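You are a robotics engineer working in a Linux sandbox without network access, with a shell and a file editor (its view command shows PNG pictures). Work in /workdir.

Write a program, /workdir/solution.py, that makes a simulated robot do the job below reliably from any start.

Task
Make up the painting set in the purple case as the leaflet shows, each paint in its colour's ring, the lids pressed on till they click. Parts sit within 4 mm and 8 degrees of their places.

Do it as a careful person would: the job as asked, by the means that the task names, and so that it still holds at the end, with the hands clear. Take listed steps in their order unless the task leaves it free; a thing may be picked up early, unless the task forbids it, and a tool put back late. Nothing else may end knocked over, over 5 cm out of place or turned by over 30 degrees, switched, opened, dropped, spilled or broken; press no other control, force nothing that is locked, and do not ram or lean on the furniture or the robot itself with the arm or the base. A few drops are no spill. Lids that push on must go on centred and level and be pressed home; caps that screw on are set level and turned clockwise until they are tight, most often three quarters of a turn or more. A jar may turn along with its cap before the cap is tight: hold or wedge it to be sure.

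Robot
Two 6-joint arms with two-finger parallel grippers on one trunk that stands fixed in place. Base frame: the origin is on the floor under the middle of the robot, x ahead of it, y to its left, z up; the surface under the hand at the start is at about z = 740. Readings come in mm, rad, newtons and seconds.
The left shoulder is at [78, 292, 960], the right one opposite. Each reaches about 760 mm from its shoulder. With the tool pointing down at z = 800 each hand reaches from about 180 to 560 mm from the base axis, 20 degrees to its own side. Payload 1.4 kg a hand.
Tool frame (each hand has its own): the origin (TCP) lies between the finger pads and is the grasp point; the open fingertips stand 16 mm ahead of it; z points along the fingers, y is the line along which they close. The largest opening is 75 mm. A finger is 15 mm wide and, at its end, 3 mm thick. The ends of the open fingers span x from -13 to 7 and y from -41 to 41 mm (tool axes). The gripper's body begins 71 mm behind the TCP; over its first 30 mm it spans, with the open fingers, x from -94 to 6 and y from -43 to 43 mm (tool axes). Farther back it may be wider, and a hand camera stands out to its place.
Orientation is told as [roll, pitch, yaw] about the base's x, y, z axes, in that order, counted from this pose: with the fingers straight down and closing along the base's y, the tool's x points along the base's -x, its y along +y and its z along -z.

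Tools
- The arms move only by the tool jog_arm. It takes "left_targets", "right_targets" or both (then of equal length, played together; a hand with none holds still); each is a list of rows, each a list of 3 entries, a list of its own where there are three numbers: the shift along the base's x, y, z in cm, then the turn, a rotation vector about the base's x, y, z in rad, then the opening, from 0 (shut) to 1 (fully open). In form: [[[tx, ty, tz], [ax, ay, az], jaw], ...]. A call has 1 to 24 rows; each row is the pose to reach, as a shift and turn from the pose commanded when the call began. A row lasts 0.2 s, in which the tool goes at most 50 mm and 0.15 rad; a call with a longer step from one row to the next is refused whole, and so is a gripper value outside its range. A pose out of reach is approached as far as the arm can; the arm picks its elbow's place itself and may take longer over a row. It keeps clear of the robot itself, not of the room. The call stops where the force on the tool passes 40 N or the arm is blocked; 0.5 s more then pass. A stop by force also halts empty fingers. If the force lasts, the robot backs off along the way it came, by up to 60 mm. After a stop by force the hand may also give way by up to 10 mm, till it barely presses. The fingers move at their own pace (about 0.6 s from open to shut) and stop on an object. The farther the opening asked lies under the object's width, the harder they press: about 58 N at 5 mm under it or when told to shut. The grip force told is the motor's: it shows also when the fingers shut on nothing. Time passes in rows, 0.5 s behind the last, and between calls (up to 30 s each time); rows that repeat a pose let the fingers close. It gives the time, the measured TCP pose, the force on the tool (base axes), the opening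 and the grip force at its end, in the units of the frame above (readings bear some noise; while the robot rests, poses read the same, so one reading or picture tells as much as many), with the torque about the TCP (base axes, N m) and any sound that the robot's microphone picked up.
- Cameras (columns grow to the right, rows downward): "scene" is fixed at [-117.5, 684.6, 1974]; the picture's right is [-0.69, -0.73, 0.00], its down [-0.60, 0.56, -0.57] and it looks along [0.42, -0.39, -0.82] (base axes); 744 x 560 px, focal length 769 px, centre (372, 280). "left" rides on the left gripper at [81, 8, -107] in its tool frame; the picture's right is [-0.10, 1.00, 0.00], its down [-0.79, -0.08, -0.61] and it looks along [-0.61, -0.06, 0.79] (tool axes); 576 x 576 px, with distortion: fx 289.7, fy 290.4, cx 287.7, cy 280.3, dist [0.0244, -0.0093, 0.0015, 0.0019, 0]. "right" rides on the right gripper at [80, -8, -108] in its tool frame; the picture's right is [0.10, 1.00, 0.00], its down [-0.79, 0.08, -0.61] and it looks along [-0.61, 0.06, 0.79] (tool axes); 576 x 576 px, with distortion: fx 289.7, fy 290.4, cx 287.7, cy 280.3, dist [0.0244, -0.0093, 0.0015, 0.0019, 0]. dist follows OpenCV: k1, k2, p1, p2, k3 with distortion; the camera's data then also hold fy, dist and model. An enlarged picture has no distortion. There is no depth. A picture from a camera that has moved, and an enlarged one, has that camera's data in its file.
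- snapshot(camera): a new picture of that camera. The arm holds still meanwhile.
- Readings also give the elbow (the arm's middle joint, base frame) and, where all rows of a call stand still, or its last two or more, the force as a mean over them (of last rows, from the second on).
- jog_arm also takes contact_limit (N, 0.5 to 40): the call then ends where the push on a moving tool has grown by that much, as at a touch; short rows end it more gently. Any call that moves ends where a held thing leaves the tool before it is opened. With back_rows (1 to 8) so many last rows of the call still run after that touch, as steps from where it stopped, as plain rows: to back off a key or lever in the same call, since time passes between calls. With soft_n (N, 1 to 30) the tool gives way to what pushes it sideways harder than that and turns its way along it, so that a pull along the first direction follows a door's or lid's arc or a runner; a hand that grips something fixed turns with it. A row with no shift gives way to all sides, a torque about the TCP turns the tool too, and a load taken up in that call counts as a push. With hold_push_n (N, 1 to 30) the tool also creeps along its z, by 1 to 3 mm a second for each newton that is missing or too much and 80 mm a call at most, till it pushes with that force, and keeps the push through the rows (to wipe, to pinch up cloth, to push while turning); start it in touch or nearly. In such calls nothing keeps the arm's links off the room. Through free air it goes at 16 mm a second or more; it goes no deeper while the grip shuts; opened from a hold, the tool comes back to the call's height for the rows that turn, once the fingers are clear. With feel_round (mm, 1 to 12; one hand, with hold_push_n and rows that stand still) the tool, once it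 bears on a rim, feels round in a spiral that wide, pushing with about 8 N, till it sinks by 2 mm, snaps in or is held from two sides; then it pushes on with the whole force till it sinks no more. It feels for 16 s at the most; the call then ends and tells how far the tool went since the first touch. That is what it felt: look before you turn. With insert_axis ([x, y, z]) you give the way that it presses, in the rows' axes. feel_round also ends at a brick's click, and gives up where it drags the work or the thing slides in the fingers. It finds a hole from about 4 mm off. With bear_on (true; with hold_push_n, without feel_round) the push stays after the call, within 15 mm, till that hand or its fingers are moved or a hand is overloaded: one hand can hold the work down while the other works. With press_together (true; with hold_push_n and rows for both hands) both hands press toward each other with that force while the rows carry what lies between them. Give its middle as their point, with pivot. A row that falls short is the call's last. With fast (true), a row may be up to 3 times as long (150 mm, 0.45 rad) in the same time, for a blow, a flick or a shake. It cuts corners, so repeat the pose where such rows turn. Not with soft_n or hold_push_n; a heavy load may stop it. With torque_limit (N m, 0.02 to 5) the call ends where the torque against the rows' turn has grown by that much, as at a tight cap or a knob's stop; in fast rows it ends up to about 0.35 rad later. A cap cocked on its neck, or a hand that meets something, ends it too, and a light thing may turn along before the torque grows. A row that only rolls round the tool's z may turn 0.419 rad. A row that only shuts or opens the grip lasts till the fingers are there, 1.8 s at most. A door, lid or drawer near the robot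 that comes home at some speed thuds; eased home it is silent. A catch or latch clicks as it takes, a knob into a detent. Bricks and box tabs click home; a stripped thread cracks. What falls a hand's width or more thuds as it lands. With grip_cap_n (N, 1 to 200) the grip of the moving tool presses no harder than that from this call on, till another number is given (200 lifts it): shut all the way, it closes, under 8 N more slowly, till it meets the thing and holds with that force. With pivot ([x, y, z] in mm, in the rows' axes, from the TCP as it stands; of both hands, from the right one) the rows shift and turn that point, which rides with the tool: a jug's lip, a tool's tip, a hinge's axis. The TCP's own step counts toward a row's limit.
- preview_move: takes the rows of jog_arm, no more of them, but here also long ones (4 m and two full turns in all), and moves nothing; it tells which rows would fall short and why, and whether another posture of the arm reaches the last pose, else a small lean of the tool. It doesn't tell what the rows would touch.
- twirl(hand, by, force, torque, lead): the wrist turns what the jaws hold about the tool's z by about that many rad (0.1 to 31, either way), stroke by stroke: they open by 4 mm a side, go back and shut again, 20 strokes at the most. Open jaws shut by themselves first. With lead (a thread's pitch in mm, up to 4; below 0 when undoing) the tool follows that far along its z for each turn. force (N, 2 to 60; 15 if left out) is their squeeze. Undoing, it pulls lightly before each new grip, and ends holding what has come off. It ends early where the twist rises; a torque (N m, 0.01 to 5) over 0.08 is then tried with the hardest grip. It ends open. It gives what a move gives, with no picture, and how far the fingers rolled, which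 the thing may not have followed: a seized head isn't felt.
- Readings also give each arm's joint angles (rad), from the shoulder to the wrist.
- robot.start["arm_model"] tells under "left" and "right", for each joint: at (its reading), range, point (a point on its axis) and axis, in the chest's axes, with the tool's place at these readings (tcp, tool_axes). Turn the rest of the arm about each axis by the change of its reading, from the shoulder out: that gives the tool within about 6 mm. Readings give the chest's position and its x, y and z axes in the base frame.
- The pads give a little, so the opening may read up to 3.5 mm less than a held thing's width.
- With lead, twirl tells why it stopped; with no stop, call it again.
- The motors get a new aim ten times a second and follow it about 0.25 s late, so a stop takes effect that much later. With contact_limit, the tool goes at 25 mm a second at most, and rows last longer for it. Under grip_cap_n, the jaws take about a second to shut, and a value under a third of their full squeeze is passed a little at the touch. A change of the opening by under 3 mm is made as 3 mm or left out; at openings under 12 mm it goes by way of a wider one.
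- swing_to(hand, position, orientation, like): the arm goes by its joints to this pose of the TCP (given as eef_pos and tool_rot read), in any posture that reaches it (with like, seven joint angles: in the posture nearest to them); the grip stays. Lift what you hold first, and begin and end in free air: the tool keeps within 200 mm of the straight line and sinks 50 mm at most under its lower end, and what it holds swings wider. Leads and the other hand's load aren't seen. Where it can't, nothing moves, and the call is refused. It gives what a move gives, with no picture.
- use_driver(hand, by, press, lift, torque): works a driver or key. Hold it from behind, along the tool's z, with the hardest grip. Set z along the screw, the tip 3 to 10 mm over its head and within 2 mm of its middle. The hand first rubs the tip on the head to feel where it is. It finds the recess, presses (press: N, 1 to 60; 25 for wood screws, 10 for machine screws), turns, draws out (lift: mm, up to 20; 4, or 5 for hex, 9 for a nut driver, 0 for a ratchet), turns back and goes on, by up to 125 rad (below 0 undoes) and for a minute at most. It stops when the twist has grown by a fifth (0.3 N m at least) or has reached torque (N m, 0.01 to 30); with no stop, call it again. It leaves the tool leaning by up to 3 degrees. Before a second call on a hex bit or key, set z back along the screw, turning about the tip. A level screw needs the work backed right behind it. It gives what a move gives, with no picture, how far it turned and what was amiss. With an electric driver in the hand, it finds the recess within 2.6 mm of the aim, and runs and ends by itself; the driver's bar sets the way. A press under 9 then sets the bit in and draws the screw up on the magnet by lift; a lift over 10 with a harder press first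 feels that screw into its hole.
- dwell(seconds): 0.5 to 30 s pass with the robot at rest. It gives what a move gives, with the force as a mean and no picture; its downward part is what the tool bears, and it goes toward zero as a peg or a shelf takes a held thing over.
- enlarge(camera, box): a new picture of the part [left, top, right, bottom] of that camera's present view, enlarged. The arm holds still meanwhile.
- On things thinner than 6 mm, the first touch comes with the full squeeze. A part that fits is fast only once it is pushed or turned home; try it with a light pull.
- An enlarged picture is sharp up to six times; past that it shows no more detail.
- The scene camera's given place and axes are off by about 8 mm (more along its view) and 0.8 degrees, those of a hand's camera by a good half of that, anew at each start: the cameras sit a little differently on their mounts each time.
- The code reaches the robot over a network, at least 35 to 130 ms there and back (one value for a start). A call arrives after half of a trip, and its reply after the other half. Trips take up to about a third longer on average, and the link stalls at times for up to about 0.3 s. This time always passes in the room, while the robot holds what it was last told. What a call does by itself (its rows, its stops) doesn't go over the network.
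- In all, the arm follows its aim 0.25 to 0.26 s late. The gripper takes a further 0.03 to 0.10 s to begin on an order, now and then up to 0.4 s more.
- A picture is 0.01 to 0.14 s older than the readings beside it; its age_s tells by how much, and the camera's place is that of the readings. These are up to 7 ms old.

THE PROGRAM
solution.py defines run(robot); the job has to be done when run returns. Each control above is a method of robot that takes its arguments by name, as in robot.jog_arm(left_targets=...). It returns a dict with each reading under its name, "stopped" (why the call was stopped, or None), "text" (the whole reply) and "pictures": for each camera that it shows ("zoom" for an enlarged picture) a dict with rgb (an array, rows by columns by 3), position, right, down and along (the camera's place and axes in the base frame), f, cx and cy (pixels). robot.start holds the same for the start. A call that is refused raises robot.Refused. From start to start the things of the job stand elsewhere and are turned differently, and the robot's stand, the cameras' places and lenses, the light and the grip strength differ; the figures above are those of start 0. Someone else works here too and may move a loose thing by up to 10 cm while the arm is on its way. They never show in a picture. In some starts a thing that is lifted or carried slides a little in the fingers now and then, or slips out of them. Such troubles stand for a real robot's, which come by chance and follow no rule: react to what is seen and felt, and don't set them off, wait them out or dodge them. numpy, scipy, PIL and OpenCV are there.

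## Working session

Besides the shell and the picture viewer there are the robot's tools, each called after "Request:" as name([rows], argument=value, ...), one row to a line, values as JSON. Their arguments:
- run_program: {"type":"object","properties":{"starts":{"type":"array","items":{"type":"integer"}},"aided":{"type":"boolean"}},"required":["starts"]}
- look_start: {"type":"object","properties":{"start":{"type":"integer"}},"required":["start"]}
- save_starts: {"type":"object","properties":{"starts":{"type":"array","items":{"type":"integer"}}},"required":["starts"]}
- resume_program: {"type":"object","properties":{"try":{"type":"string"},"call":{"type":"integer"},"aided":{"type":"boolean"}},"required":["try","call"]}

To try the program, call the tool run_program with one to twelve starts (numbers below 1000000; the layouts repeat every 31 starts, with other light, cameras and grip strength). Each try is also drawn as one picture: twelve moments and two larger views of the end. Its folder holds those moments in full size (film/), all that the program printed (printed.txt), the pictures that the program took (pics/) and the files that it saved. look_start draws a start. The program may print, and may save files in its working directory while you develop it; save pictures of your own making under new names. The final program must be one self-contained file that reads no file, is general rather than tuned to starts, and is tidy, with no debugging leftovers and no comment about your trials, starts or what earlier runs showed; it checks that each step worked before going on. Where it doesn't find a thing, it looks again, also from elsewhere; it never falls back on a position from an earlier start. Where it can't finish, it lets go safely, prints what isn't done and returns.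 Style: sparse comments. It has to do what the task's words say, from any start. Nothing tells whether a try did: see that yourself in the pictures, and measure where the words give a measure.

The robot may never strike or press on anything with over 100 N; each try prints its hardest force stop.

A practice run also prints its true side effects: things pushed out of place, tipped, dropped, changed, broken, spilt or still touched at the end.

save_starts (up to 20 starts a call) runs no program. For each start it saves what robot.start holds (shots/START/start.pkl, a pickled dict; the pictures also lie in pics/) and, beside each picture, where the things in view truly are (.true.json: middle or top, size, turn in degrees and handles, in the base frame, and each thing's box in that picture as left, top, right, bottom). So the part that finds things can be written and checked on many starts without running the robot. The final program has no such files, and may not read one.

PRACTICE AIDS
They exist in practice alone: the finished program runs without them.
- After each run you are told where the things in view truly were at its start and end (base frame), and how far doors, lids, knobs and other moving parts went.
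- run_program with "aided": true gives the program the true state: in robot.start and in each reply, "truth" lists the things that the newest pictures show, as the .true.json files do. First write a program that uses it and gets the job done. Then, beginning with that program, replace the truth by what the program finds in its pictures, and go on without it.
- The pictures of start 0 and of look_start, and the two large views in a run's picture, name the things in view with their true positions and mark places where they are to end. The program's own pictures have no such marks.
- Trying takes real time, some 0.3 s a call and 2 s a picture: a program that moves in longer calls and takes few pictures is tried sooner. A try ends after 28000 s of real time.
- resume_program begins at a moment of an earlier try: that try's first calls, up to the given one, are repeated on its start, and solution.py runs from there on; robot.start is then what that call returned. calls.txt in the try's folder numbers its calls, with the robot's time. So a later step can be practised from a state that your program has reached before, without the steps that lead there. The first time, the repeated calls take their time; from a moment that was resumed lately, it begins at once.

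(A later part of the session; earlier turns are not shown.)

View /tmp/m.png

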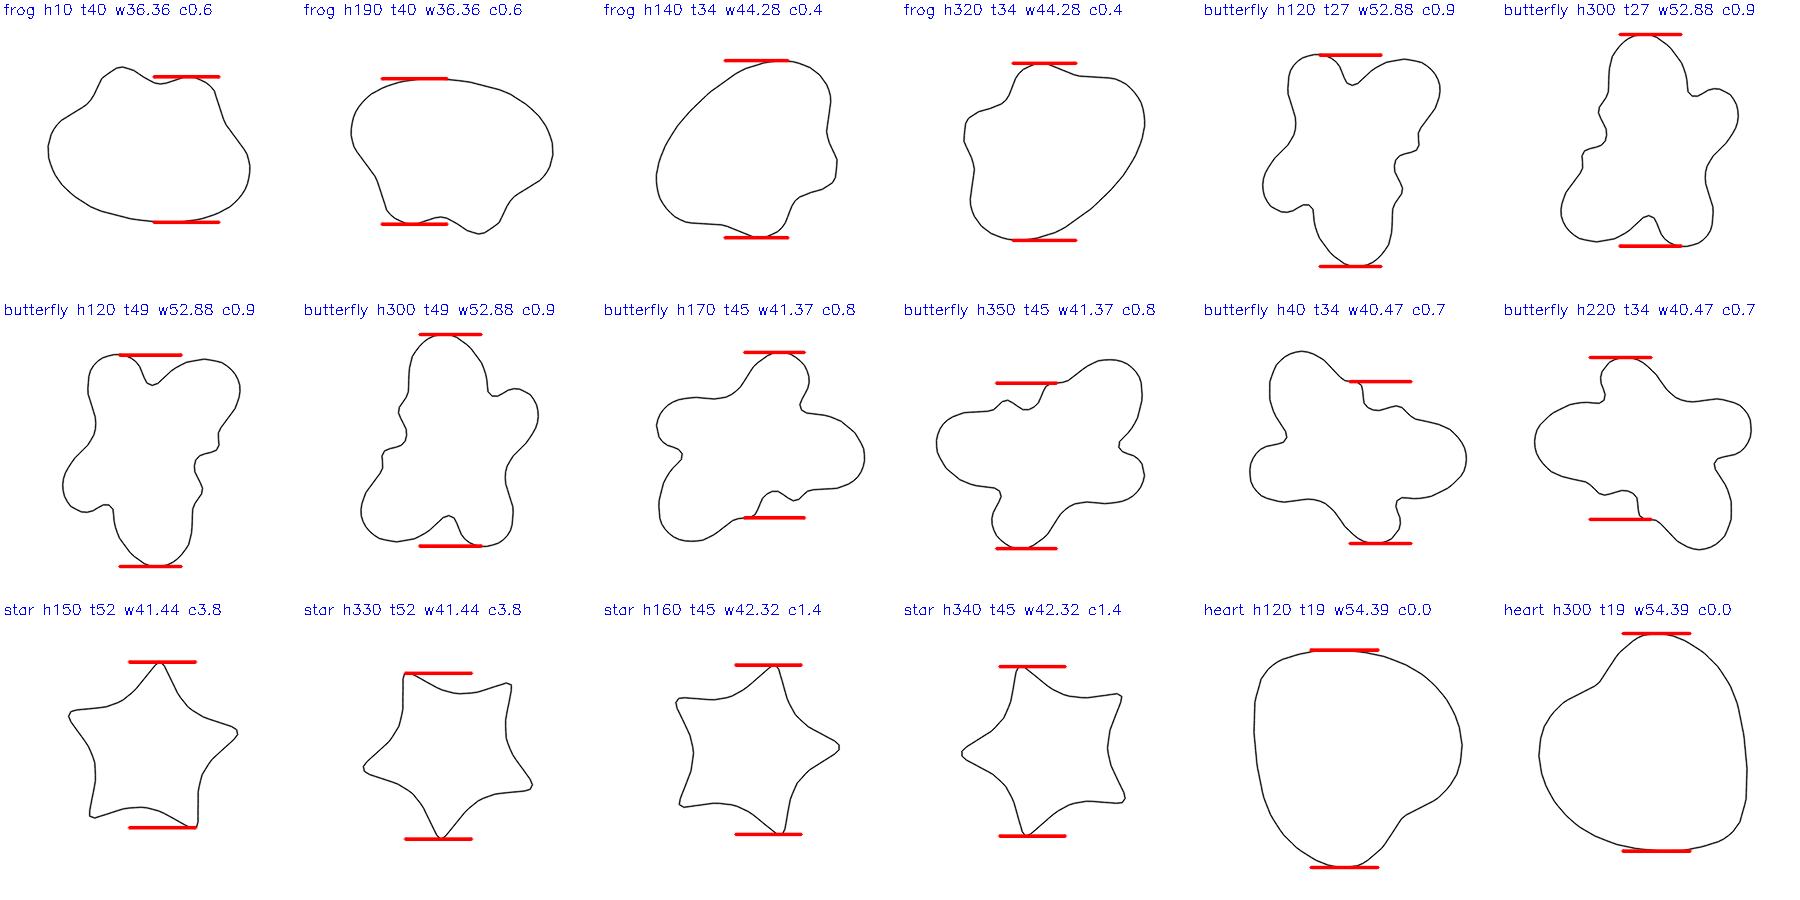

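```bash
cd /workdir; ls; ls dev src 2>/dev/null; wc -l dev/src/*.py src/*.py 2>/dev/null
```

```text
cache
dev
pics
runs
shots
solution.py
src
start0
dev:
__pycache__
ar.py
bm.py
bm2.py
bs.py
bs2.py
build.py
bv.py
bx.py
by.py
by2.py
by3.py
by4.py
c1.py
c2.py
c3.py
c4.py
c5.py
c6.py
c7.py
cal.pkl
cam.py
cl.py
common.py
core.py
cr.py
cv.py
d1.py
drv.py
ds.py
e1.py
e2.py
e3.py
e4.py
e5.py
e6.py
e7.py
eb.py
ed.py
ed_.py
ef.py
f1.py
far.py
ff.py
fh.py
fing.pkl
g1.py
ga.py
gp.py
gs.py
gz.py
head.py
ih.py
ih2.py
ih3.py
k1.py
k2.py
k3.py
kin.py
l1.py
l2.py
l3.py
l4.py
l5.py
l6.py
l7.py
lf.py
lim.py
lo.py
lp.py
lp2.py
lp3.py
lw.py
ly.py
m1.py
m2.py
m3.py
m4.py
m5.py
mkshapes.py
mont.py
ms.py
nb.py
nf.py
nn.sh
oor.py
p1.py
p2.py
p3.py
p4.py
p5.py
pb.py
pf.py
pf2.py
ph.py
pk.py
plot.py
pockets.pkl
pp.py
q1.py
q2.py
rec.py
rp.py
se.py
sh.py
sh2.py
sl.py
sn.py
src_018
src_022
src_024
src_025
src_026
src_027
src_036
src_037
src_old
st.py
st2.py
sv.py
tail.py
tm.py
tr.py
tv.py
x_body.py
x_body2.py
x_drag.py
x_peek.py
x_rows.py
x_shape.py
z1.py
z2.py
z3.py
z4.py

src:
10_base.py
15_shapes.py
20_view.py
30_case.py
35_gripper.py
36_parts.py
40_arm.py
50_rig.py
55_world.py
57_plan.py
60_sight.py
70_job.py
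   124 src/10_base.py
    30 src/15_shapes.py
   152 src/20_view.py
   145 src/30_case.py
    80 src/35_gripper.py
   358 src/36_parts.py
   188 src/40_arm.py
   194 src/50_rig.py
   187 src/55_world.py
   236 src/57_plan.py
   221 src/60_sight.py
   524 src/70_job.py
  2439 total
```

```bash
cd /workdir; cat src/10_base.py src/57_plan.py
```

```text
import contextlib
import copy
import itertools

import numpy as np
import cv2
from scipy.optimize import least_squares
from scipy.spatial.transform import Rotation

TABLE = 740.0
SIDE = {"left": 1.0, "right": -1.0}
DOWN = np.diag([-1.0, 1.0, -1.0])
DEG = np.pi / 180
UP = np.array([0.0, 0.0, 1.0])


def turn(axis, a):
    R = np.zeros(np.shape(a) + (3, 3))
    i, j = (axis + 1) % 3, (axis + 2) % 3
    R[..., axis, axis] = 1
    R[..., i, i] = R[..., j, j] = np.cos(a)
    R[..., j, i], R[..., i, j] = np.sin(a), -np.sin(a)
    return R


def rx(a):
    return turn(0, a)


def ry(a):
    return turn(1, a)


def rz(a):
    return turn(2, a)


def expm(v):
    return cv2.Rodrigues(np.asarray(v, float))[0]


def logm(R):
    return Rotation.from_matrix(R).as_rotvec()


def vec(*parts):
    return np.stack(np.broadcast_arrays(*parts), -1).astype(float)


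def pose(p=(0, 0, 0), R=np.eye(3)):
    T = np.zeros(np.broadcast_shapes(np.shape(p)[:-1], R.shape[:-2]) + (4, 4))
    T[..., :3, :3], T[..., :3, 3], T[..., 3, 3] = R, p, 1
    return T


def flat(x, y, yaw=0.0, z=TABLE):
    return pose(vec(x, y, z), rz(yaw))


def raised(T, dz):
    return pose(vec(0, 0, dz)) @ T


def inv(T):
    R = T[..., :3, :3].swapaxes(-1, -2)
    return pose(-(R @ T[..., :3, 3:])[..., 0], R)


def apply(T, P):
    if T.ndim == 2:
        return np.asarray(P) @ T[:3, :3].T + T[:3, 3]
    return np.asarray(P) @ T[..., :3, :3].swapaxes(-1, -2) + T[..., None, :3, 3]


def nudged(T, x):
    """T shifted by x[:3] and turned about its own origin by x[3:], both in the outer frame."""
    return pose(T[:3, 3] + x[:3], expm(x[3:]) @ T[:3, :3])


def between(A, B):
    return np.r_[B[:3, 3] - A[:3, 3], logm(B[:3, :3] @ A[:3, :3].T)]


def yaw_of(T):
    return np.arctan2(T[..., 1, 0] - T[..., 0, 1], T[..., 0, 0] + T[..., 1, 1])


def wrap(a, period=2 * np.pi):
    return (a + period / 2) % period - period / 2


def norm(v):
    return np.linalg.norm(v, axis=-1)


def unit(v):
    return v / (norm(v)[..., None] + 1e-12)


def lifted(P, z):
    return np.c_[P, np.broadcast_to(z, len(P))]


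def circle(r, n=48):
    a = np.arange(n) * 2 * np.pi / n
    return r * np.c_[np.cos(a), np.sin(a)]


def resample(P, step):
    Q = np.r_[P, P[:1]]
    s = np.r_[0, np.cumsum(norm(np.diff(Q, axis=0)))]
    t = np.linspace(0, s[-1], int(round(s[-1] / step)), endpoint=False)
    return np.c_[np.interp(t, s, Q[:, 0]), np.interp(t, s, Q[:, 1])]


def outward(P):
    t = unit(np.roll(P, -1, 0) - np.roll(P, 1, 0))
    return np.c_[t[:, 1], -t[:, 0]]


def outline(text):
    return np.array(text.split(), float).reshape(-1, 2) / 10




HEADINGS = np.arange(36) * 10 * DEG
TILTS = np.array([0, 10, 19, 27, 34, 40, 45, 49, 52, 55, 58, 60, -14, -24, -32]) * DEG
PAD = resample(np.array([[5.7, 16.3], [-6.5, 16.3], [-46, -27.5], [5.7, -27.5]]), 0.5)
# A grip is rated with the whole pad and with parts of it, as the hand may stand high or off its mark.
SPANS = np.array([[-1, 1], [-1, 0.4], [-0.4, 1], [-1.2, 0], [0, 1.2]])
STOPOVER, STRETCHED = 9.0, 8.0
RELEASE = 8.0


def pad_span(tilt, height):
    """From the TCP: the pad's lowest level, and how far back and ahead it reaches within `height` above that."""
    Q = np.insert(PAD, 1, 0, axis=1) @ attitude(0, tilt).T
    low = Q[:, 2].min()
    x = Q[Q[:, 2] <= low + height, 0]
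    return low, x.min(), x.max()


def pinch(P, N, back, ahead):
    """For pads from x = back to ahead closing along y: the middle, the width and how askew the contacts push."""
    inside = (P[:, 0] > back) & (P[:, 0] < ahead)
    if inside.sum() < 8:
        return 0.0, 0.0, np.pi
    P, N = P[inside], N[inside]
    touch = [s * P[:, 1] > (s * P[:, 1]).max() - 0.35 for s in (1, -1)]
    width, (a, b) = np.ptp(P[:, 1]), [P[t, 0] for t in touch]
    skew = np.arctan2(max(a.min() - b.max(), b.min() - a.max(), 0), width)
    slope = max(np.arcsin(max(N[t, 0].min(), -N[t, 0].max(), 0)) for t in touch)
    return (P[:, 1].max() + P[:, 1].min()) / 2, width, max(skew, 0.7 * slope)


class Grasps:
    """The ways to hold a part, as arrays; `pose` is the tool in the part's frame."""

    def __init__(self, model):
        rows = list(self.of_brush() if model.name == "brush" else self.of_upright(model))
        self.pose, self.heading, self.tilt, self.width, self.opening, self.cost = map(np.array, zip(*rows))
        if model.name == "brush":
            self.twins = pose((0, 0, 5)) @ pose(R=ry(np.arange(-6, 7) * 12 * DEG)) @ pose((0, 0, -5))
        else:
            n = model.symmetry or len(HEADINGS)
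            self.twins = flat(0, 0, np.arange(n) * 2 * np.pi / n, 0)

    @staticmethod
    def of_brush():
        for i in (9, 27):
            for j, tilt in enumerate(TILTS[:8]):
                low, back, ahead = pad_span(tilt, 4)
                for lean in np.arange(-4, 5) * 12 * DEG:
                    G = pose((0, 0, 5), rz(HEADINGS[i]) @ rx(lean)) @ pose((-(back + ahead) / 2, 0, -3.5 - low),
                                                                          attitude(0, tilt))
                    yield G, i, j, 10.0, 24.0, (lean / 0.5) ** 2

    @staticmethod
    def of_upright(model):
        rim, foot = resample(model.rim, 0.5), 3.0 if model.name == "lid" else 12.0 if model.name in PAINTS else 7.0
        for j, tilt in enumerate(TILTS):
            low, back, ahead = pad_span(tilt, min(model.height - 1.5 - foot, 9))
            _, far_back, far_ahead = pad_span(tilt, model.height + 2 - foot)
            half = min((ahead - back) / 2, 11)
            middle = back + half
            for i, heading in enumerate(HEADINGS):
                P, N = rim @ rz(heading)[:2, :2], outward(rim) @ rz(heading)[:2, :2]
                options = []
                for shift in np.arange(-9, 10, 1.5) if model.symmetry else (0,):
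                    pinches = [pinch(P, N, *span) for span in shift + half * SPANS]
                    askew = np.array([p[2] for p in pinches]) / (DEG * np.array([18, 18, 18, 26, 26]))
                    options.append(((askew ** 2).sum() + (shift / 12) ** 2, shift, *pinches[0][:2]))
                cost, shift, y, width = min(options)
                x = shift - middle
                swept = P[(P[:, 0] > x + far_back - 3) & (P[:, 0] < x + far_ahead + 3), 1]
                if cost < 4:
                    yield (pose(R=rz(heading)) @ pose((x, y, foot - low), attitude(0, tilt)), i, j, width,
                           min(2 * abs(swept - y).max() + 14, 75), cost + 2 * (tilt < 0))


class Move:
    """One pick and place: `grasp` is the tool in the part's frame; `goal` is a pose in the case or on the table."""

    def __init__(self, hand, grasps, i, goal, place, cost):
        self.hand, self.index, self.goal, self.place, self.cost = hand, i, goal, place, cost
        self.grasp, self.width, self.opening = grasps.pose[i], grasps.width[i], grasps.opening[i]


class Drag:
    """Shut fingertips, GAP mm over a part's top at `grasp` in its frame, bear on it and draw it along by `pull`."""
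    GAP, STROKE, FORCE = 4.0, 13.0, 3.0
    opening = 0.0

    def __init__(self, hand, grasp, pull, cost):
        self.hand, self.grasp, self.pull, self.cost = hand, grasp, pull, cost


class Planner:
    def __init__(self, world):
        self.world, self.cal = world, world.cal
        self.grasps = {}

    def points(self, hand, T, opening, margin=0.0):
        P, side = hand_points(self.cal.mount(hand))
        spread = (np.asarray(opening)[..., None] * side / 2)[..., None] * T[..., None, :3, 1]
        return apply(T, P) + spread - margin * (norm(P) > 55)[:, None] * UP

    def maps(self, part):
        H = self.world.heights(part)
        return H, cv2.dilate(H, disc(1.5)), cv2.dilate(H, disc(4))

    def strain(self, hand, T, opening, maps, margin=2.0):
        """The cost of standing at tool poses: infinite out of reach or in collision.

        All but the fingertips keep `margin` mm over things."""
        shape, T = T.shape[:-2], T.reshape(-1, 4, 4)
        opening, cost = np.broadcast_to(opening, shape).ravel(), np.full(len(T), np.inf)
        q, spare = inverse(hand, inv(self.cal.base(hand)) @ T)
        i = np.flatnonzero((spare > 0.5) & (q > LOW - 0.15).all(1) & (q < HIGH + 0.15).all(1))
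        q, spare[i] = self.cal.joints(hand, T[i])
        both = np.array([q, self.cal.joints(hand, raised(T[i], 50))[0]])
        room = np.delete(np.minimum(both - LOW, HIGH - both), 2, axis=2).min((0, 2), initial=9)
        ok = (room > 0.03) & (spare[i] > 0.5) & (q[:, 2] < 2.6)
        crowded = crowding(hand, forward(hand, both), opening[i])
        eyes = (T[i] @ self.cal.mount(hand))[:, :3, 3] + np.array([0, 50])[:, None, None] * UP
        hidden, half_hidden = [behind_platform(eyes, T[i, :3, 3] - [d, 0, 10] - eyes).any(0) for d in (5, 25)]
        ok &= (crowded[0] < 0) & (crowded[1] < 20) & ~hidden
        i, room, cramp = i[ok], room[ok], (3 * half_hidden + (crowded + 6).clip(0).sum(0) / 4)[ok]
        for k in range(0, len(i), 2000):
            some = i[k:k + 2000]
            P = self.points(hand, T[some], opening[some], margin)
            tight, wide = [self.world.clearance(H, P) for H in maps[1:]]
            cost[some] = np.where(tight < 0, np.inf, 2.0 * (wide < 0) + (2 - tight).clip(0))
        tilt = np.arccos((-T[i, 2, 2]).clip(-1, 1))
        cramp += 4 * (1 - room / 0.25).clip(0) ** 2 + 6 * (1 - spare[i] / 20).clip(0) ** 3
        cost[i] += (tilt / 0.75) ** 4 + cramp
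        return cost.reshape(shape)

    def plan(self, part, places, busy=None, before=None):
        """The first move of the cheapest way into one of the places, by way of the table where need be."""
        if isinstance(before, Drag):
            return before
        model, case, maps = part.model, self.cal.case(), self.maps(part)
        if model.name not in self.grasps:
            self.grasps[model.name] = Grasps(model)
        g = self.grasps[model.name]
        goals = np.concatenate([home(model, place) @ g.twins for place in places])
        around = [H + min(part.pose[2, 3] - self.world.ground(model, part.pose), 0) for H in maps]
        take, leave, target = {}, {}, {}
        for hand in SIDE:
            T = part.pose @ g.pose
            take[hand] = self.strain(hand, T, g.opening, around) + g.cost + 1.0 * (hand != busy) + part.wariness(T)
            if before:
                take[hand] += 8 * ((np.arange(len(T)) != before.index) | (hand != before.hand))
            kinds = np.flatnonzero((g.heading == 0) | bool(model.symmetry))
            T = raised(case @ goals, short_of_home(model))[:, None] @ g.pose[kinds]
            cost = 2 * self.strain(hand, T, g.width[kinds] + (2 if model.name == "brush" else RELEASE), maps, 4)
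            tilt = TILTS[g.tilt[kinds]]
            cost += len(part.tried) * (tilt / 0.5) ** 2 + (tilt / DEG - 48).clip(0)
            leave[hand], target[hand] = np.full(len(g.pose), np.inf), np.zeros((len(g.pose), 2), int)
            if model.symmetry:
                leave[hand][kinds], target[hand][kinds, 0] = cost.min(0), cost.argmin(0)
            else:
                for n, k in enumerate(kinds):
                    alike = g.tilt == g.tilt[k]
                    leave[hand][alike], target[hand][alike, 0] = cost[:, n].min(), cost[:, n].argmin()
                    target[hand][alike, 1] = g.heading[alike]
        moves = []
        for hand in SIDE:
            i = (take[hand] + leave[hand]).argmin()
            k, back = target[hand][i]
            moves.append(Move(hand, g, i, goals[k] @ flat(0, 0, -HEADINGS[back], 0), places[k // len(g.twins)],
                              take[hand][i] + leave[hand][i]))
        if min(m.cost for m in moves) > STOPOVER:
            moves += self.by_table(model, g, maps, take, leave)
        best, easiest = min(moves, key=lambda m: m.cost), min(cost.min() for cost in take.values())
        if model.name != "brush" and easiest > STRETCHED and (part.range > 620 or np.isinf(best.cost)):
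            drag = min((self.drag(hand, part, around) for hand in SIDE), key=lambda m: m.cost + 2 * (m.hand != busy))
            best = drag if drag.cost < easiest + 3 else best
        return best if np.isfinite(best.cost) else None

    def by_table(self, model, g, maps, take, leave):
        spots = self.world.bare_spots(maps[0], model.radius + 12)
        if not len(spots):
            return []
        turned = (np.arange(len(HEADINGS))[:, None] + g.heading) % len(HEADINGS)
        costs = {}
        for hand in SIDE:
            table = np.full((len(spots), len(HEADINGS), len(TILTS)), np.inf, np.float32)
            for j in set(g.tilt):
                alike = np.flatnonzero(g.tilt == j)
                i = alike[g.cost[alike].argmin()]
                T = flat(spots[:, :1], spots[:, 1:], HEADINGS - HEADINGS[g.heading[i]]) @ g.pose[i]
                table[:, :, j] = self.strain(hand, T, g.opening[alike].max(), maps)
            costs[hand] = table[:, turned, g.tilt]
        to_go = dict(leave)
        for _ in range(3):
            onward = np.min([(costs[h] + to_go[h] + g.cost).min(2) for h in SIDE], 0) + STOPOVER
            via = {h: (costs[h] + onward[..., None]).reshape(-1, len(g.pose)) for h in SIDE}
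            to_go = {h: np.minimum(leave[h], via[h].min(0)) for h in SIDE}
        moves = []
        for hand in SIDE:
            total = take[hand] + via[hand].min(0)
            i = total.argmin()
            spot, k = divmod(via[hand][:, i].argmin(), len(HEADINGS))
            moves.append(Move(hand, g, i, flat(*spots[spot], HEADINGS[k]), None, total[i]))
        return moves

    def refuge(self, hand, part, held):
        """The easiest pose on the table in which to set the held part down."""
        maps = self.maps(part)
        spots = self.world.bare_spots(maps[0], part.model.radius + 12)
        goals = np.r_[part.pose[None], flat(spots[:, :1], spots[:, 1:], HEADINGS).reshape(-1, 4, 4)]
        cost = self.strain(hand, goals @ inv(held), RELEASE + 2 * abs(held[1, 3]) + 2 * part.model.radius, maps)
        return goals[np.argmin(cost + norm(goals[:, :2, 3] - part.xy) / 100)]

    def drag(self, hand, part, maps):
        """The best way to draw a part toward an arm, if possible by its far edge. The hand lies on its side."""
        model, inward = part.model, unit((root(hand) - part.pose[:3, 3]) * [1, 1, 0])
        azimuth, slants = np.arctan2(-inward[1], -inward[0]), np.arange(45, 73, 3) * DEG
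        R = np.concatenate([attitude(azimuth + s * np.pi / 2, 0, -s * slants) for s in (1, -1)])
        tips = R[:, :, 2] * 16.3 - R[:, :, 1] * np.sign(R[:, 2:, 1]) * 2.7
        rim, best = lifted(model.rim, 0) @ part.pose[:3, :3].T, Drag(hand, None, None, np.inf)
        for angle, (beyond, doubt) in itertools.product(np.array([0, 25, -25, 50, -50]) * DEG, ((5, 0), (2, 2), (-6, 7))):
            pull = rz(angle) @ inward
            path = pose(np.linspace(0, 3 * Drag.STROKE, 5)[:, None] * pull)
            if self.world.clearance(maps[0], apply(path, part.pose[:3, 3] + 1.15 * rim + 1.5 * UP)).min() < 0:
                continue
            edge = (rim[abs(rim @ np.cross(UP, pull)) < 5] @ -pull).max()
            T = pose(part.pose[:3, 3] + UP * model.height - (edge + beyond) * pull - tips, R)
            cost = self.strain(hand, path[:, None] @ T, 0.0, maps, 4).max(0) + doubt + (angle / 0.5) ** 2 + part.wariness(T)
            if cost.min() < best.cost:
                best = Drag(hand, inv(part.pose) @ raised(T[cost.argmin()], Drag.GAP), pull, cost.min())
        return best


def short_of_home(model):
    """How far above its end a part is let go, so that the fingers stay off the case."""
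    return 3.0 if model.name in FIGURES or model.name == "brush" else 0.0
```

```bash
cd /workdir; cat src/70_job.py
```

```text
STEPS = (list(FIGURES), ["brush"], list(PAINTS), ["lid"])
GRIP = 25.0
HOVER, POISE = 45.0, 12.0
# How a part is edged in: its tip in degrees, mm short of the wall, and the pushes to the wall and down in N.
EDGING = {"brush": (3.0, 3.5, 0.8, 0.6), "lid": (11.0, -2.5, -0.6, 1.2), "other": (9.0, 2.5, 1.0, 0.7)}
# Row by row: mm below the mouth, and the shares of these four.
STROKE = np.array([[0.5, 1, 1, 0, 0], [0.5, 1, 1, 0, 0.6], [0.5, 1, 1, 0, 1], [0.7, 1, 0.6, 0.3, 1], [1, 1, 0.2, 0.7, 1],
                   [1, 1, 0, 1, 1], [1, 1, 0, 1, 1], [1.5, 0.8, 0, 1, 1], [2, 0.55, 0, 1, 1], [3, 0.3, 0, 0.8, 1],
                   [5, 0.1, 0, 0.5, 1], [8, 0, 0, 0.2, 0.8], [9, 0, 0, 0, 0.6]])
# Try by try: mm by which to aim beyond the place, as distance is what the camera judges worst.
BEYOND = (0, -1.5, 0, 1.5, -3, 3)


def ready(hand):
    return pose((320, 300 * SIDE[hand], 930), attitude(0, 10 * DEG))


def mouth(model):
    """How far above its end a part meets its place."""
    return 9.5 if model.name == "lid" else FOAM - FLOOR


def tipped(T, u, shift, degrees):
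    """T shifted along the level direction u, with its edge on that side tipped down."""
    return nudged(T, np.r_[shift * u, degrees * DEG * np.cross(UP, u)])


def succeeds(label, action, *arguments):
    try:
        action(*arguments)
    except Setback as setback:
        print(f"{label}: {setback}")
        note("SETBACK", label, str(setback)[:30])  # dev
        return False
    return True


class Job:
    """One arm works at a time; `held` is the pose in its tool frame of what it holds."""

    def __init__(self, robot):
        self.rig = Rig(robot)
        self.cal = self.rig.cal
        self.world = World(self.cal)
        self.sight = Sight(self.rig, self.world)
        self.planner = Planner(self.world)
        self.hand, self.held, self.first_case = None, None, None

    # Getting about

    def use(self, hand):
        """Brings this arm out over the table, or none, and the other out of its way."""
        if self.hand not in (None, hand):
            self.travel(ready(self.hand))
            self.rig.go(self.hand, PARKED)
            self.hand = None
        if hand != self.hand:
            self.hand = hand
            self.rig.go(hand, self.cal.joints(hand, ready(hand))[0])

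    def stations(self, T, part=None, jaw=0.0):
        """The way up, across and down to a tool pose, no higher than needed."""
        hand, here = self.hand, self.rig.tool(self.hand)
        P = self.planner.points(hand, np.eye(4), max(self.rig.opening(hand), jaw))
        if part:
            P = np.r_[P, apply(self.held, body_points(part.model))]
        H = cv2.dilate(self.world.heights(part), disc(6))
        for detour, z in itertools.product((False, True), np.arange(TABLE + 20, TABLE + 200, 7.0)):
            tops = [raised(S, max(z - S[2, 3], 0)) for S in (here, T)]
            if detour:
                tops.insert(1, sweep(hand, *tops, 3)[1])
                tops[1][0, 3] = 380
            way = np.concatenate([sweep(hand, A, B, 40) for A, B in zip(tops, tops[1:])])
            if self.world.clearance(H, apply(self.cal.tool(hand, self.rig.joints(hand, way)), P)).min() > 14:
                break
        return tops[int(tops[0][2, 3] < here[2, 3] + 1):] + [T] * int(tops[-1][2, 3] > T[2, 3] + 1)

    def travel(self, T, rest=0):
        self.rig.move(self.hand, *self.stations(T, jaw=75), jaw=75, rest=rest)

    def rise(self, height, jaw=None):
        rig, hand = self.rig, self.hand
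        rig.play(hand, np.r_[[rig.sent(hand)] * 2, rig.route(hand, [raised(rig.tool(hand), height)], 15)], jaw)

    # Looking

    def close_up(self, model, T, margin=1.5):
        return self.rig.look_at(self.hand, apply(T, body_points(model) * [margin, margin, 1]))

    def vantage(self, hand, xy, distance, heading, tilt):
        """A tool pose within reach from which a spot shows clear of the fingers, or None."""
        target, mount = np.r_[xy, TABLE], self.cal.mount(hand)
        d, H = target - root(hand), self.world.heights()
        for f, lean, more in itertools.product((1, 0.7, 0.4), (0, 12, -12, 24, -24, -36, -48), (0, 40)):
            R = attitude(np.arctan2(d[1], d[0]) + heading * f * DEG, (tilt + lean) * DEG)
            T = pose(target - R @ apply(mount, (distance + more) * unit(np.array([0, -0.42, 1]))), R)
            q, spare = self.cal.joints(hand, T)
            free = T[2, 3] > TABLE + 110 and self.world.clearance(H, self.planner.points(hand, T, 75.0)) > 40
            eye = (T @ mount)[:3, 3]
            free &= norm((T[:3, 3] - root(hand))[:2]) > 200 and eye[0] > 140
            free &= not behind_platform(eye, target - [45, 0, 0] - eye)
            if free and spare > 12 and (abs(q - (LOW + HIGH) / 2) < (HIGH - LOW) / 2 - 0.03).all():
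                return T
        return None

    def overlook(self, xy, heading=0):
        """A picture of a spot from a hand above it, or None."""
        for hand in sorted(SIDE, key=lambda h: norm(root(h)[:2] - xy) - 200 * (h == self.hand)):
            T = self.vantage(hand, xy, 300, heading, 15)
            if T is not None:
                self.use(hand)
                self.travel(T, rest=4)
                return self.rig.look(hand)
        return None

    def spot_case(self, view):
        """Looks for the case anywhere in a view."""
        T = view and find_case(view, self.cal.camera(view))
        if T is None:
            return False
        self.cal.x[40:] = T[0, 3], T[1, 3], yaw_of(T)
        self.cal.loosen_case(40)
        closer = self.rig.look_at(view.name, self.sight.case_corners())
        return self.sight.case(closer, self.sight.bodies(), rough=True) is not None

    def locate_case(self):
        self.use(None)
        if not (self.spot_case(self.rig.look("scene")) or
                any(self.spot_case(self.overlook(np.array([420.0, y]))) for y in (0, 200, -200))):
            raise Setback("the case was not found")

    def calibrate(self, hand):
        self.use(hand)
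        fingers = 0
        for heading, tilt, distance in ((0, 20, 360), (70, 10, 300), (35, 45, 330), (-35, 45, 330), (-70, 10, 300)):
            T = self.vantage(hand, self.cal.case()[:2, 3], distance, heading, tilt)
            if T is not None:
                self.rig.move(hand, T, rest=4)
                view = self.rig.look(hand)
                if self.sight.case(view, rough=True) is None:
                    self.spot_case(view)
                fingers += fingers < 2 and self.sight.fingers(view)

    def survey(self):
        """Looks over the table with the scene camera, tile by tile."""
        self.use(None)
        world, size = self.world, np.array([240.0, 440.0])
        lows = [np.array([x, y]) for x in 130 + size[0] * np.arange(3) for y in -610 + size[1] * np.arange(3)]
        views = [self.rig.look_at("scene", rectangle(-55, size[0] + 55, -55, size[1] + 55) + [*low, TABLE]) for low in lows]
        world.seen[:] = False
        for view in views + [self.rig.look("scene")] * (world.leaflet is None):
            world.chart(view, self.cal.camera(view))
        if world.leaflet is None:
            world.find_leaflet()
        for view, low in zip(views, lows):
            self.sight.scan(view, low - 70, low + size + 70)

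    def look_for(self, part, xy, heading=0):
        view = self.overlook(xy, heading)
        if view:
            self.world.chart(view, self.cal.camera(view))
            self.sight.scan(view, xy - 230, xy + 230)
            if part.pose is None:
                self.sight.seek(view, part, xy)
        return part.pose is not None

    def search(self, part):
        """Looks where the part was last, then from afar, then all over the table and on the case."""
        world, case = self.world, self.cal.case()[:2, 3]
        if part.near is not None:
            if self.look_for(part, part.near) or self.look_for(part, part.near, 45):
                return
            self.survey()
        spots = vec(*np.meshgrid((220, 390, 560, 730), np.arange(-600, 601, 150))).reshape(-1, 2)
        spots = list(spots[world.behind_leaflet(spots) < 0])
        while spots and part.pose is None:
            spots.sort(key=lambda xy: world.unseen(xy) / 10 - norm(xy - (case if part.near is None else part.near)))
            self.look_for(part, spots.pop())
        if part.pose is None and not self.look_for(part, case):
            part.setbacks += 2
            raise Setback("it was not found")

    def in_place(self, parts):
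        """Those of the parts that show in their places, from one side or another."""
        seen = []
        for heading in (0, 50, -50):
            view = len(seen) < len(parts) and self.overlook(self.cal.case()[:2, 3], heading)
            if view and (self.sight.case(view, self.sight.bodies()) is not None or self.spot_case(view)):
                seen += [p for p in parts if p not in seen and self.sight.seated(view, p.model, p.place)]
        return seen

    # Taking

    def plan(self, part, before=None):
        move = self.planner.plan(part, self.world.places(part.model.name), self.hand, before)
        if move is None:
            part.setbacks += 2
            raise Setback("there is no way to take it")
        note("PLAN", part.model.name, part.xy, move.hand, np.arccos(-move.grasp[2, 2]) / DEG, getattr(move, "place", "drag"), move.cost)  # dev
        return move

    def approach(self, part):
        """Brings the open hand over the part and sights it there till it is seen at rest; gives the move to make."""
        move = self.plan(part)
        for _ in range(5):
            self.use(move.hand)
            first, hover, jaw = part.xy, raised(part.pose @ move.grasp, HOVER), max(move.opening, 50)
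            if not self.rig.arrive(move.hand, *self.stations(hover, jaw=jaw), jaw=jaw):
                part.tried.append(hover[:3, :3])
                move = self.plan(part)
                continue
            for margin in (3.0, 2.0, 2.0):
                last, T = part.pose, self.sight.lying(self.close_up(part.model, part.pose, margin), part)
                if T is None:
                    part.tried.append(hover[:3, :3])
                    raise Setback("it is not where it was")
                self.world.put(part, T)
                if margin < 3 and norm(between(last, part.pose)[:2]) < 2.5:
                    break
            else:
                continue
            move = self.plan(part, move if norm(part.xy - first) < 20 else None)
            off = between(hover, raised(part.pose @ move.grasp, HOVER))
            if move.hand == self.hand and norm(off[:3]) < 12 and norm(off[3:]) < 6 * DEG:
                return move
        raise Setback("the hand does not come to rest over it")

    def descend(self, part, move, top=HOVER):
        """Comes down from the hover, and does so again while the hand is seen to be off its mark."""
        rig, hand, rows = self.rig, self.hand, np.zeros((0, 6))
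        for _ in range(3):
            T = part.pose @ move.grasp
            rig.play(hand, np.r_[rows, rig.descent(hand, T, top)], move.opening)
            seen = self.sight.in_jaws(self.close_up(part.model, part.pose), part)
            if seen is None:
                raise Setback("it does not show between the fingers")
            part.pose, tool = level(seen), rig.tool(hand)
            off = between(tool, part.pose @ move.grasp)
            across = off[:3] @ tool[:3, 1]
            note("around", off[:3], across, off[3:] / DEG, "miss", between(tool, T)[:3], rig.miss[:3])  # dev
            amiss = norm((off[:3] - across * tool[:3, 1]) * [1, 1, 1.3])
            if amiss < 2.6 and abs(across) < 4 and norm(off[3:]) < 7 * DEG:
                return
            if norm(off[:3]) > 25 or norm(off[3:]) > 30 * DEG:
                raise Setback("it is not between the fingers")
            rig.miss[:3] += 0.8 * between(tool, T)[:3].clip(-6, 6)
            top, rows = 30, rig.route(hand, [raised(tool, 30)], 15)
        if off[2] < -3.8:
            raise Setback("something holds the hand up")

    def pick(self, part, move):
        """Grips the part, and does so again higher up where the fingers would meet the foam too soon."""
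        rig, hand = self.rig, self.hand
        for left in (2, 1, 0):
            rig.grip(hand, GRIP)
            note("gripped", rig.opening(hand), move.width, rig.state[hand + "_gripper_force"])  # dev
            if not -5 < rig.opening(hand) - move.width < 4:
                raise Setback("the fingers missed it")
            self.held = inv(rig.tool(hand)) @ part.pose
            self.held[1, 3] = inv(move.grasp)[1, 3]
            self.sight_hold(part)
            lack = self.lack_of_room(part) if move.place and left else 0
            if lack <= 0:
                return
            note("REGRIP", part.model.name, lack)  # dev
            part.pose = level(rig.tool(hand) @ self.held, part.pose[2, 3])
            self.held, move.grasp = None, raised(move.grasp, min(0.7 * lack + 1.2, 4))
            self.rise(30, move.opening)
            self.descend(part, move, 30)

    def lack_of_room(self, part):
        """By how many mm the fingers sit too low on the held part to take it far enough into its hole."""
        if part.model.name in COUNTS:
            return 0.0
        return mouth(part.model) - short_of_home(part.model) - finger_room(self.held, self.rig.opening(self.hand))

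    def sight_hold(self, part):
        """Takes note of how the part sits in the fingers; gives the picture, or None where it does not show."""
        view = self.close_up(part.model, self.rig.tool(self.hand) @ self.held)
        held = self.sight.in_hand(view, part, self.held)
        if held is None:
            return None
        self.held = held
        return view

    def drag(self, part, move):
        """Draws the part along in short strokes, for as long as it is seen to follow."""
        rig, hand = self.rig, self.hand
        T, first = raised(part.pose @ move.grasp, -move.GAP), part.pose
        for stroke in range(3):
            way = move.STROKE * (stroke + np.array([[0, 0, 0, 0, 0.15, 0.5, 0.85, 1, 1]]).T)
            bear = move.FORCE * (0.4 * (way > 0) * move.pull - UP)
            bear[:2] *= 1 if stroke else np.array([[0], [0.5]])
            q = rig.joints(hand, pose(rig.miss[:3] + way * move.pull) @ T)
            rig.play(hand, rig.led(q + rig.push(hand, q, (0, 0, 16), bear)))
            part.pose = led = pose((rig.tool(hand) - T)[:3, 3] * [1, 1, 0]) @ first
            seen = self.sight.in_jaws(self.close_up(part.model, part.pose, 2), part)
            note("DRAG", part.model.name, "tool", (rig.tool(hand) - T)[:3, 3], "part", None if seen is None else between(first, seen) * [1, 1, 1, 57, 57, 57])  # dev
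            if seen is not None:
                part.pose = level(seen, first[2, 3])
            if seen is None or norm(between(led, seen)[:2]) > 7:
                break
        self.rise(40)
        if between(first, part.pose)[:3] @ move.pull < 5:
            raise Setback("it does not follow the fingertips")

    # Placing

    def carry(self, part, T):
        self.rig.arrive(self.hand, *self.stations(T @ inv(self.held), part), step=35)

    def release(self):
        self.held = None
        self.rise(40, self.rig.opening(self.hand) + RELEASE)

    def set_down(self, part, goal):
        rig, hand = self.rig, self.hand
        self.carry(part, raised(goal, 20))
        if self.sight_hold(part) is None and rig.opening(hand) < 5:
            raise Setback("it has left the fingers")
        rig.play(hand, rig.descent(hand, raised(goal, -3) @ inv(self.held), 23))
        part.pose = flat(*(rig.tool(hand) @ self.held)[:2, 3], yaw_of(goal), goal[2, 3])
        self.release()

    def low_side(self, part, move, tip, attempt):
        """The level direction, square to the grip, in which the part's leading edge is to lie, and its tip."""
        top, maps = raised(self.cal.case() @ move.goal, mouth(part.model)), self.planner.maps(part)
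        ahead = unit(np.cross((top @ inv(self.held))[:3, 1], UP))
        sides = np.array([ahead, -ahead])
        # Pushes are to undo the case's drift; a brush leads with its handle, as the bristles would climb the wall.
        bias = sides @ (self.cal.case() - self.first_case)[:3, 3] / 10
        bias[(sides @ top[:3, 1] > 0) & (part.model.name == "brush")] = np.inf
        for tip in (tip, tip / 2, 0):
            T = np.array([raised(tipped(top, u, 0, tip), 2) for u in sides]) @ inv(self.held)
            costs = self.planner.strain(self.hand, T, move.width, maps, -1) + bias
            note("sides", costs)  # dev
            if np.isfinite(costs).any():
                return sides[costs.argsort()[attempt // 2 % 2 if costs.max() < 20 else 0]], tip
        raise Setback("its place is out of reach with this hold")

    def poise(self, part, move, offset):
        """Holds the part over its place, at `offset` of the mouth; gives the mouth's pose as it shows from there."""
        rig, hand, model = self.rig, self.hand, part.model
        top, from_above = raised(move.goal, mouth(model)), False
        for left in (2, 1, 0):
            self.carry(part, offset(self.cal.case() @ top))
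            view = self.sight_hold(part)
            if view is None:
                raise Setback("it does not show in the fingers")
            now = rig.tool(hand) @ self.held
            self.cal.loosen_case(0 if from_above else 1)
            case = self.sight.case(rig.look(hand), self.sight.bodies(part) + [(model, now)])
            if case is None and left and not from_above:
                from_above = True
                self.sight_from_above(part)
                continue
            case = self.cal.case() if case is None else case
            off = between(now, offset(case @ top))
            if norm(off[:3]) < 7 and norm(off[3:]) < 6 * DEG:
                break
        note("poise", off[:3], off[3:] / DEG, "miss", rig.miss[:3])  # dev
        end = self.sight.under_lid(view, case @ move.goal, now) if model.name == "lid" else case @ move.goal
        return raised(end, mouth(model))

    def sight_from_above(self, part):
        """Rises and finds the case anew, where it does not show from low over it."""
        rig, hand = self.rig, self.hand
        rig.arrive(hand, raised(rig.tool(hand), 60))
        self.cal.loosen_case(3)
        if self.sight.case(rig.look(hand), self.sight.bodies(part) + [(part.model, rig.tool(hand) @ self.held)]) is None:
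            if not any(self.spot_case(rig.look(name)) for name in ("scene", hand)):
                raise Setback("the case is not where it was")

    def edge_in(self, part, move, attempt, aside):
        """One try: dips the leading edge, slides it to the wall and levels the part as it sinks.

        Aims `aside` mm along the grip. Gives where the part has got to from the mouth of its place."""
        rig, hand, model = self.rig, self.hand, part.model
        tip, short, across, down = EDGING.get(model.name, EDGING["other"])
        u, tip = self.low_side(part, move, tip, attempt)
        top = self.poise(part, move, lambda T: raised(tipped(T, u, -short, tip), POISE))
        grip = rig.tool(hand)[:3, 1]
        goal = pose(aside * grip + BEYOND[attempt] * np.cross(grip, UP)) @ top
        # A nearly straight arm cannot level the part all the way.
        least = np.clip((10 - self.cal.joints(hand, goal @ inv(self.held))[1]) / 3.5, 0, 3)
        T = np.array([raised(tipped(goal, u, -short * s, max(tip * t, least)), -depth) for depth, t, s, _, _ in STROKE])
        T = T @ inv(self.held)
        q = rig.joints(hand, pose(rig.miss[:3]) @ T)
        q = q + rig.push(hand, q, self.held[:3, 3], across * STROKE[:, 3:4] * u - down * STROKE[:, 4:] * UP)
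        succeeds(model.name, rig.play, hand, np.r_[rig.descent(hand, T[0], POISE + STROKE[0, 0]), rig.led(q)])
        end = between(top, rig.tool(hand) @ self.held)
        note("EDGE", model.name, "u", u[:2], "end", end[:3], end[3:] / DEG)  # dev
        return end[:3]

    def press(self, force):
        """Bears straight down on the held lid."""
        rig, hand = self.rig, self.hand
        bear = rig.push(hand, rig.q(hand), self.held[:3, 3], -force * UP)
        rows = rig.sent(hand) + np.array([0, 0, 0.3, 0.6, 0.85, 1, 1, 0.6, 0.25, 0])[:, None] * bear
        note("PRESS", force)  # dev
        rig.play(hand, rows, 0, grip_cap_n=200)

    def insert(self, part, move):
        rig, lid, clicks = self.rig, part.model.name == "lid", self.rig.clicks
        aside = 0.0
        for attempt in range(len(BEYOND)):
            end = self.edge_in(part, move, attempt, aside)
            sunk, aside = end[2] < -3.2, np.clip(aside - 0.6 * end @ rig.tool(self.hand)[:3, 1], -3, 3)
            for force in (22, 28, 34) if lid and sunk else ():
                if rig.clicks == clicks:
                    succeeds("lid", self.press, force)
            if rig.clicks > clicks if lid else sunk:
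                break
            if self.lack_of_room(part) > 1.5:
                raise Setback("the fingers sit too low on it")
            if attempt and end[2] > 5:
                raise Setback("something is in the way")
        else:
            raise Setback("it does not go home")
        part.pose, part.place = self.cal.case() @ move.goal, move.place
        self.release()
        view = rig.look(self.hand)
        self.cal.loosen_case(2)
        self.sight.case(view, self.sight.bodies())
        if not (self.sight.seated(view, part.model, part.place) or lid or self.in_place([part])):
            part.lose()
            raise Setback("it does not show in its place")

    # The job

    def transfer(self, part):
        """Takes the part to its place, or a stage nearer to it."""
        move = self.approach(part)
        part.tried.append((part.pose @ move.grasp)[:3, :3])
        self.descend(part, move)
        if isinstance(move, Drag):
            self.drag(part, move)
        elif move.place:
            self.pick(part, move)
            self.insert(part, move)
        else:
            self.pick(part, move)
            self.set_down(part, move.goal)
        part.tried.pop()

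    def recover(self, part=None):
        """Lifts the hand clear and puts back what it still holds; the part is then to be looked for."""
        rig, hand = self.rig, self.hand
        if hand:
            self.rise(40, rig.opening(hand) + RELEASE if self.held is None else 0)
        if self.held is not None and rig.opening(hand) < 5:
            part.pose, self.held = level(rig.tool(hand) @ self.held), None
        if self.held is not None:
            self.set_down(part, self.planner.refuge(hand, part, self.held))
            self.locate_case()
        if part and not part.place:
            part.lose()

    def urgency(self, part):
        """Missing parts come first, then far ones, while the case is low, then those beside the arm in use."""
        if part.pose is None:
            return -(part.setbacks // 3), np.inf
        return -(part.setbacks // 3), part.range * 10 if part.range > 640 else SIDE[self.hand or "left"] * part.xy[1]

    def next_part(self):
        for names in STEPS:
            todo = [p for p in self.world.kit if p.model.name in names and not p.place and p.setbacks < 6]
            todo = [p for p in todo if self.world.places(p.model.name)]
            if todo:
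                return max(todo, key=self.urgency)
        return None

    def work(self, part):
        if not succeeds(part.model.name, self.search if part.pose is None else self.transfer, part):
            part.setbacks += 1
            any(succeeds(part.model.name, self.recover, part) for _ in range(3))
            self.held = None
            if part.setbacks > 1:
                succeeds("review", self.review)

    def prepare(self):
        self.recover()
        for hand in SIDE:
            self.rig.go(hand, PARKED)
        self.hand = None
        self.locate_case()
        for hand in SIDE:
            self.calibrate(hand)
        self.first_case = self.cal.case()
        self.survey()
        for part in self.world.kit:
            if part.pose is None:
                self.work(part)

    def review(self):
        """Looks the set over; what does not show in its place is to be done again."""
        lidded = [p.place for p in self.world.parts if p.model.name == "lid"]
        parts = [p for p in self.world.parts if p.place and not (p.model.name in PAINTS and p.place in lidded)]
        seen = self.in_place(parts)
        amiss = [p for p in parts if p not in seen]
        for part in amiss:
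            if part.model.name != "lid":
                part.lose()
        if amiss:
            raise Setback("not seen in place: " + ", ".join(p.model.name for p in amiss))

    def run(self):
        if any(succeeds("start", self.prepare) for _ in range(3)):
            for _ in range(3):
                for part in itertools.islice(iter(self.next_part, None), 70):
                    self.work(part)
                if succeeds("review", self.review) and all(part.place for part in self.world.kit):
                    break
                for part in self.world.kit:
                    part.setbacks = min(part.setbacks, 3)
        any(succeeds("end", self.use, None) for _ in range(3))
        undone = [p.model.name for p in self.world.kit if not p.place]
        print("Not done: " + ", ".join(undone) if undone else "The set is made up.")


def run(robot):
    Job(robot).run()
```

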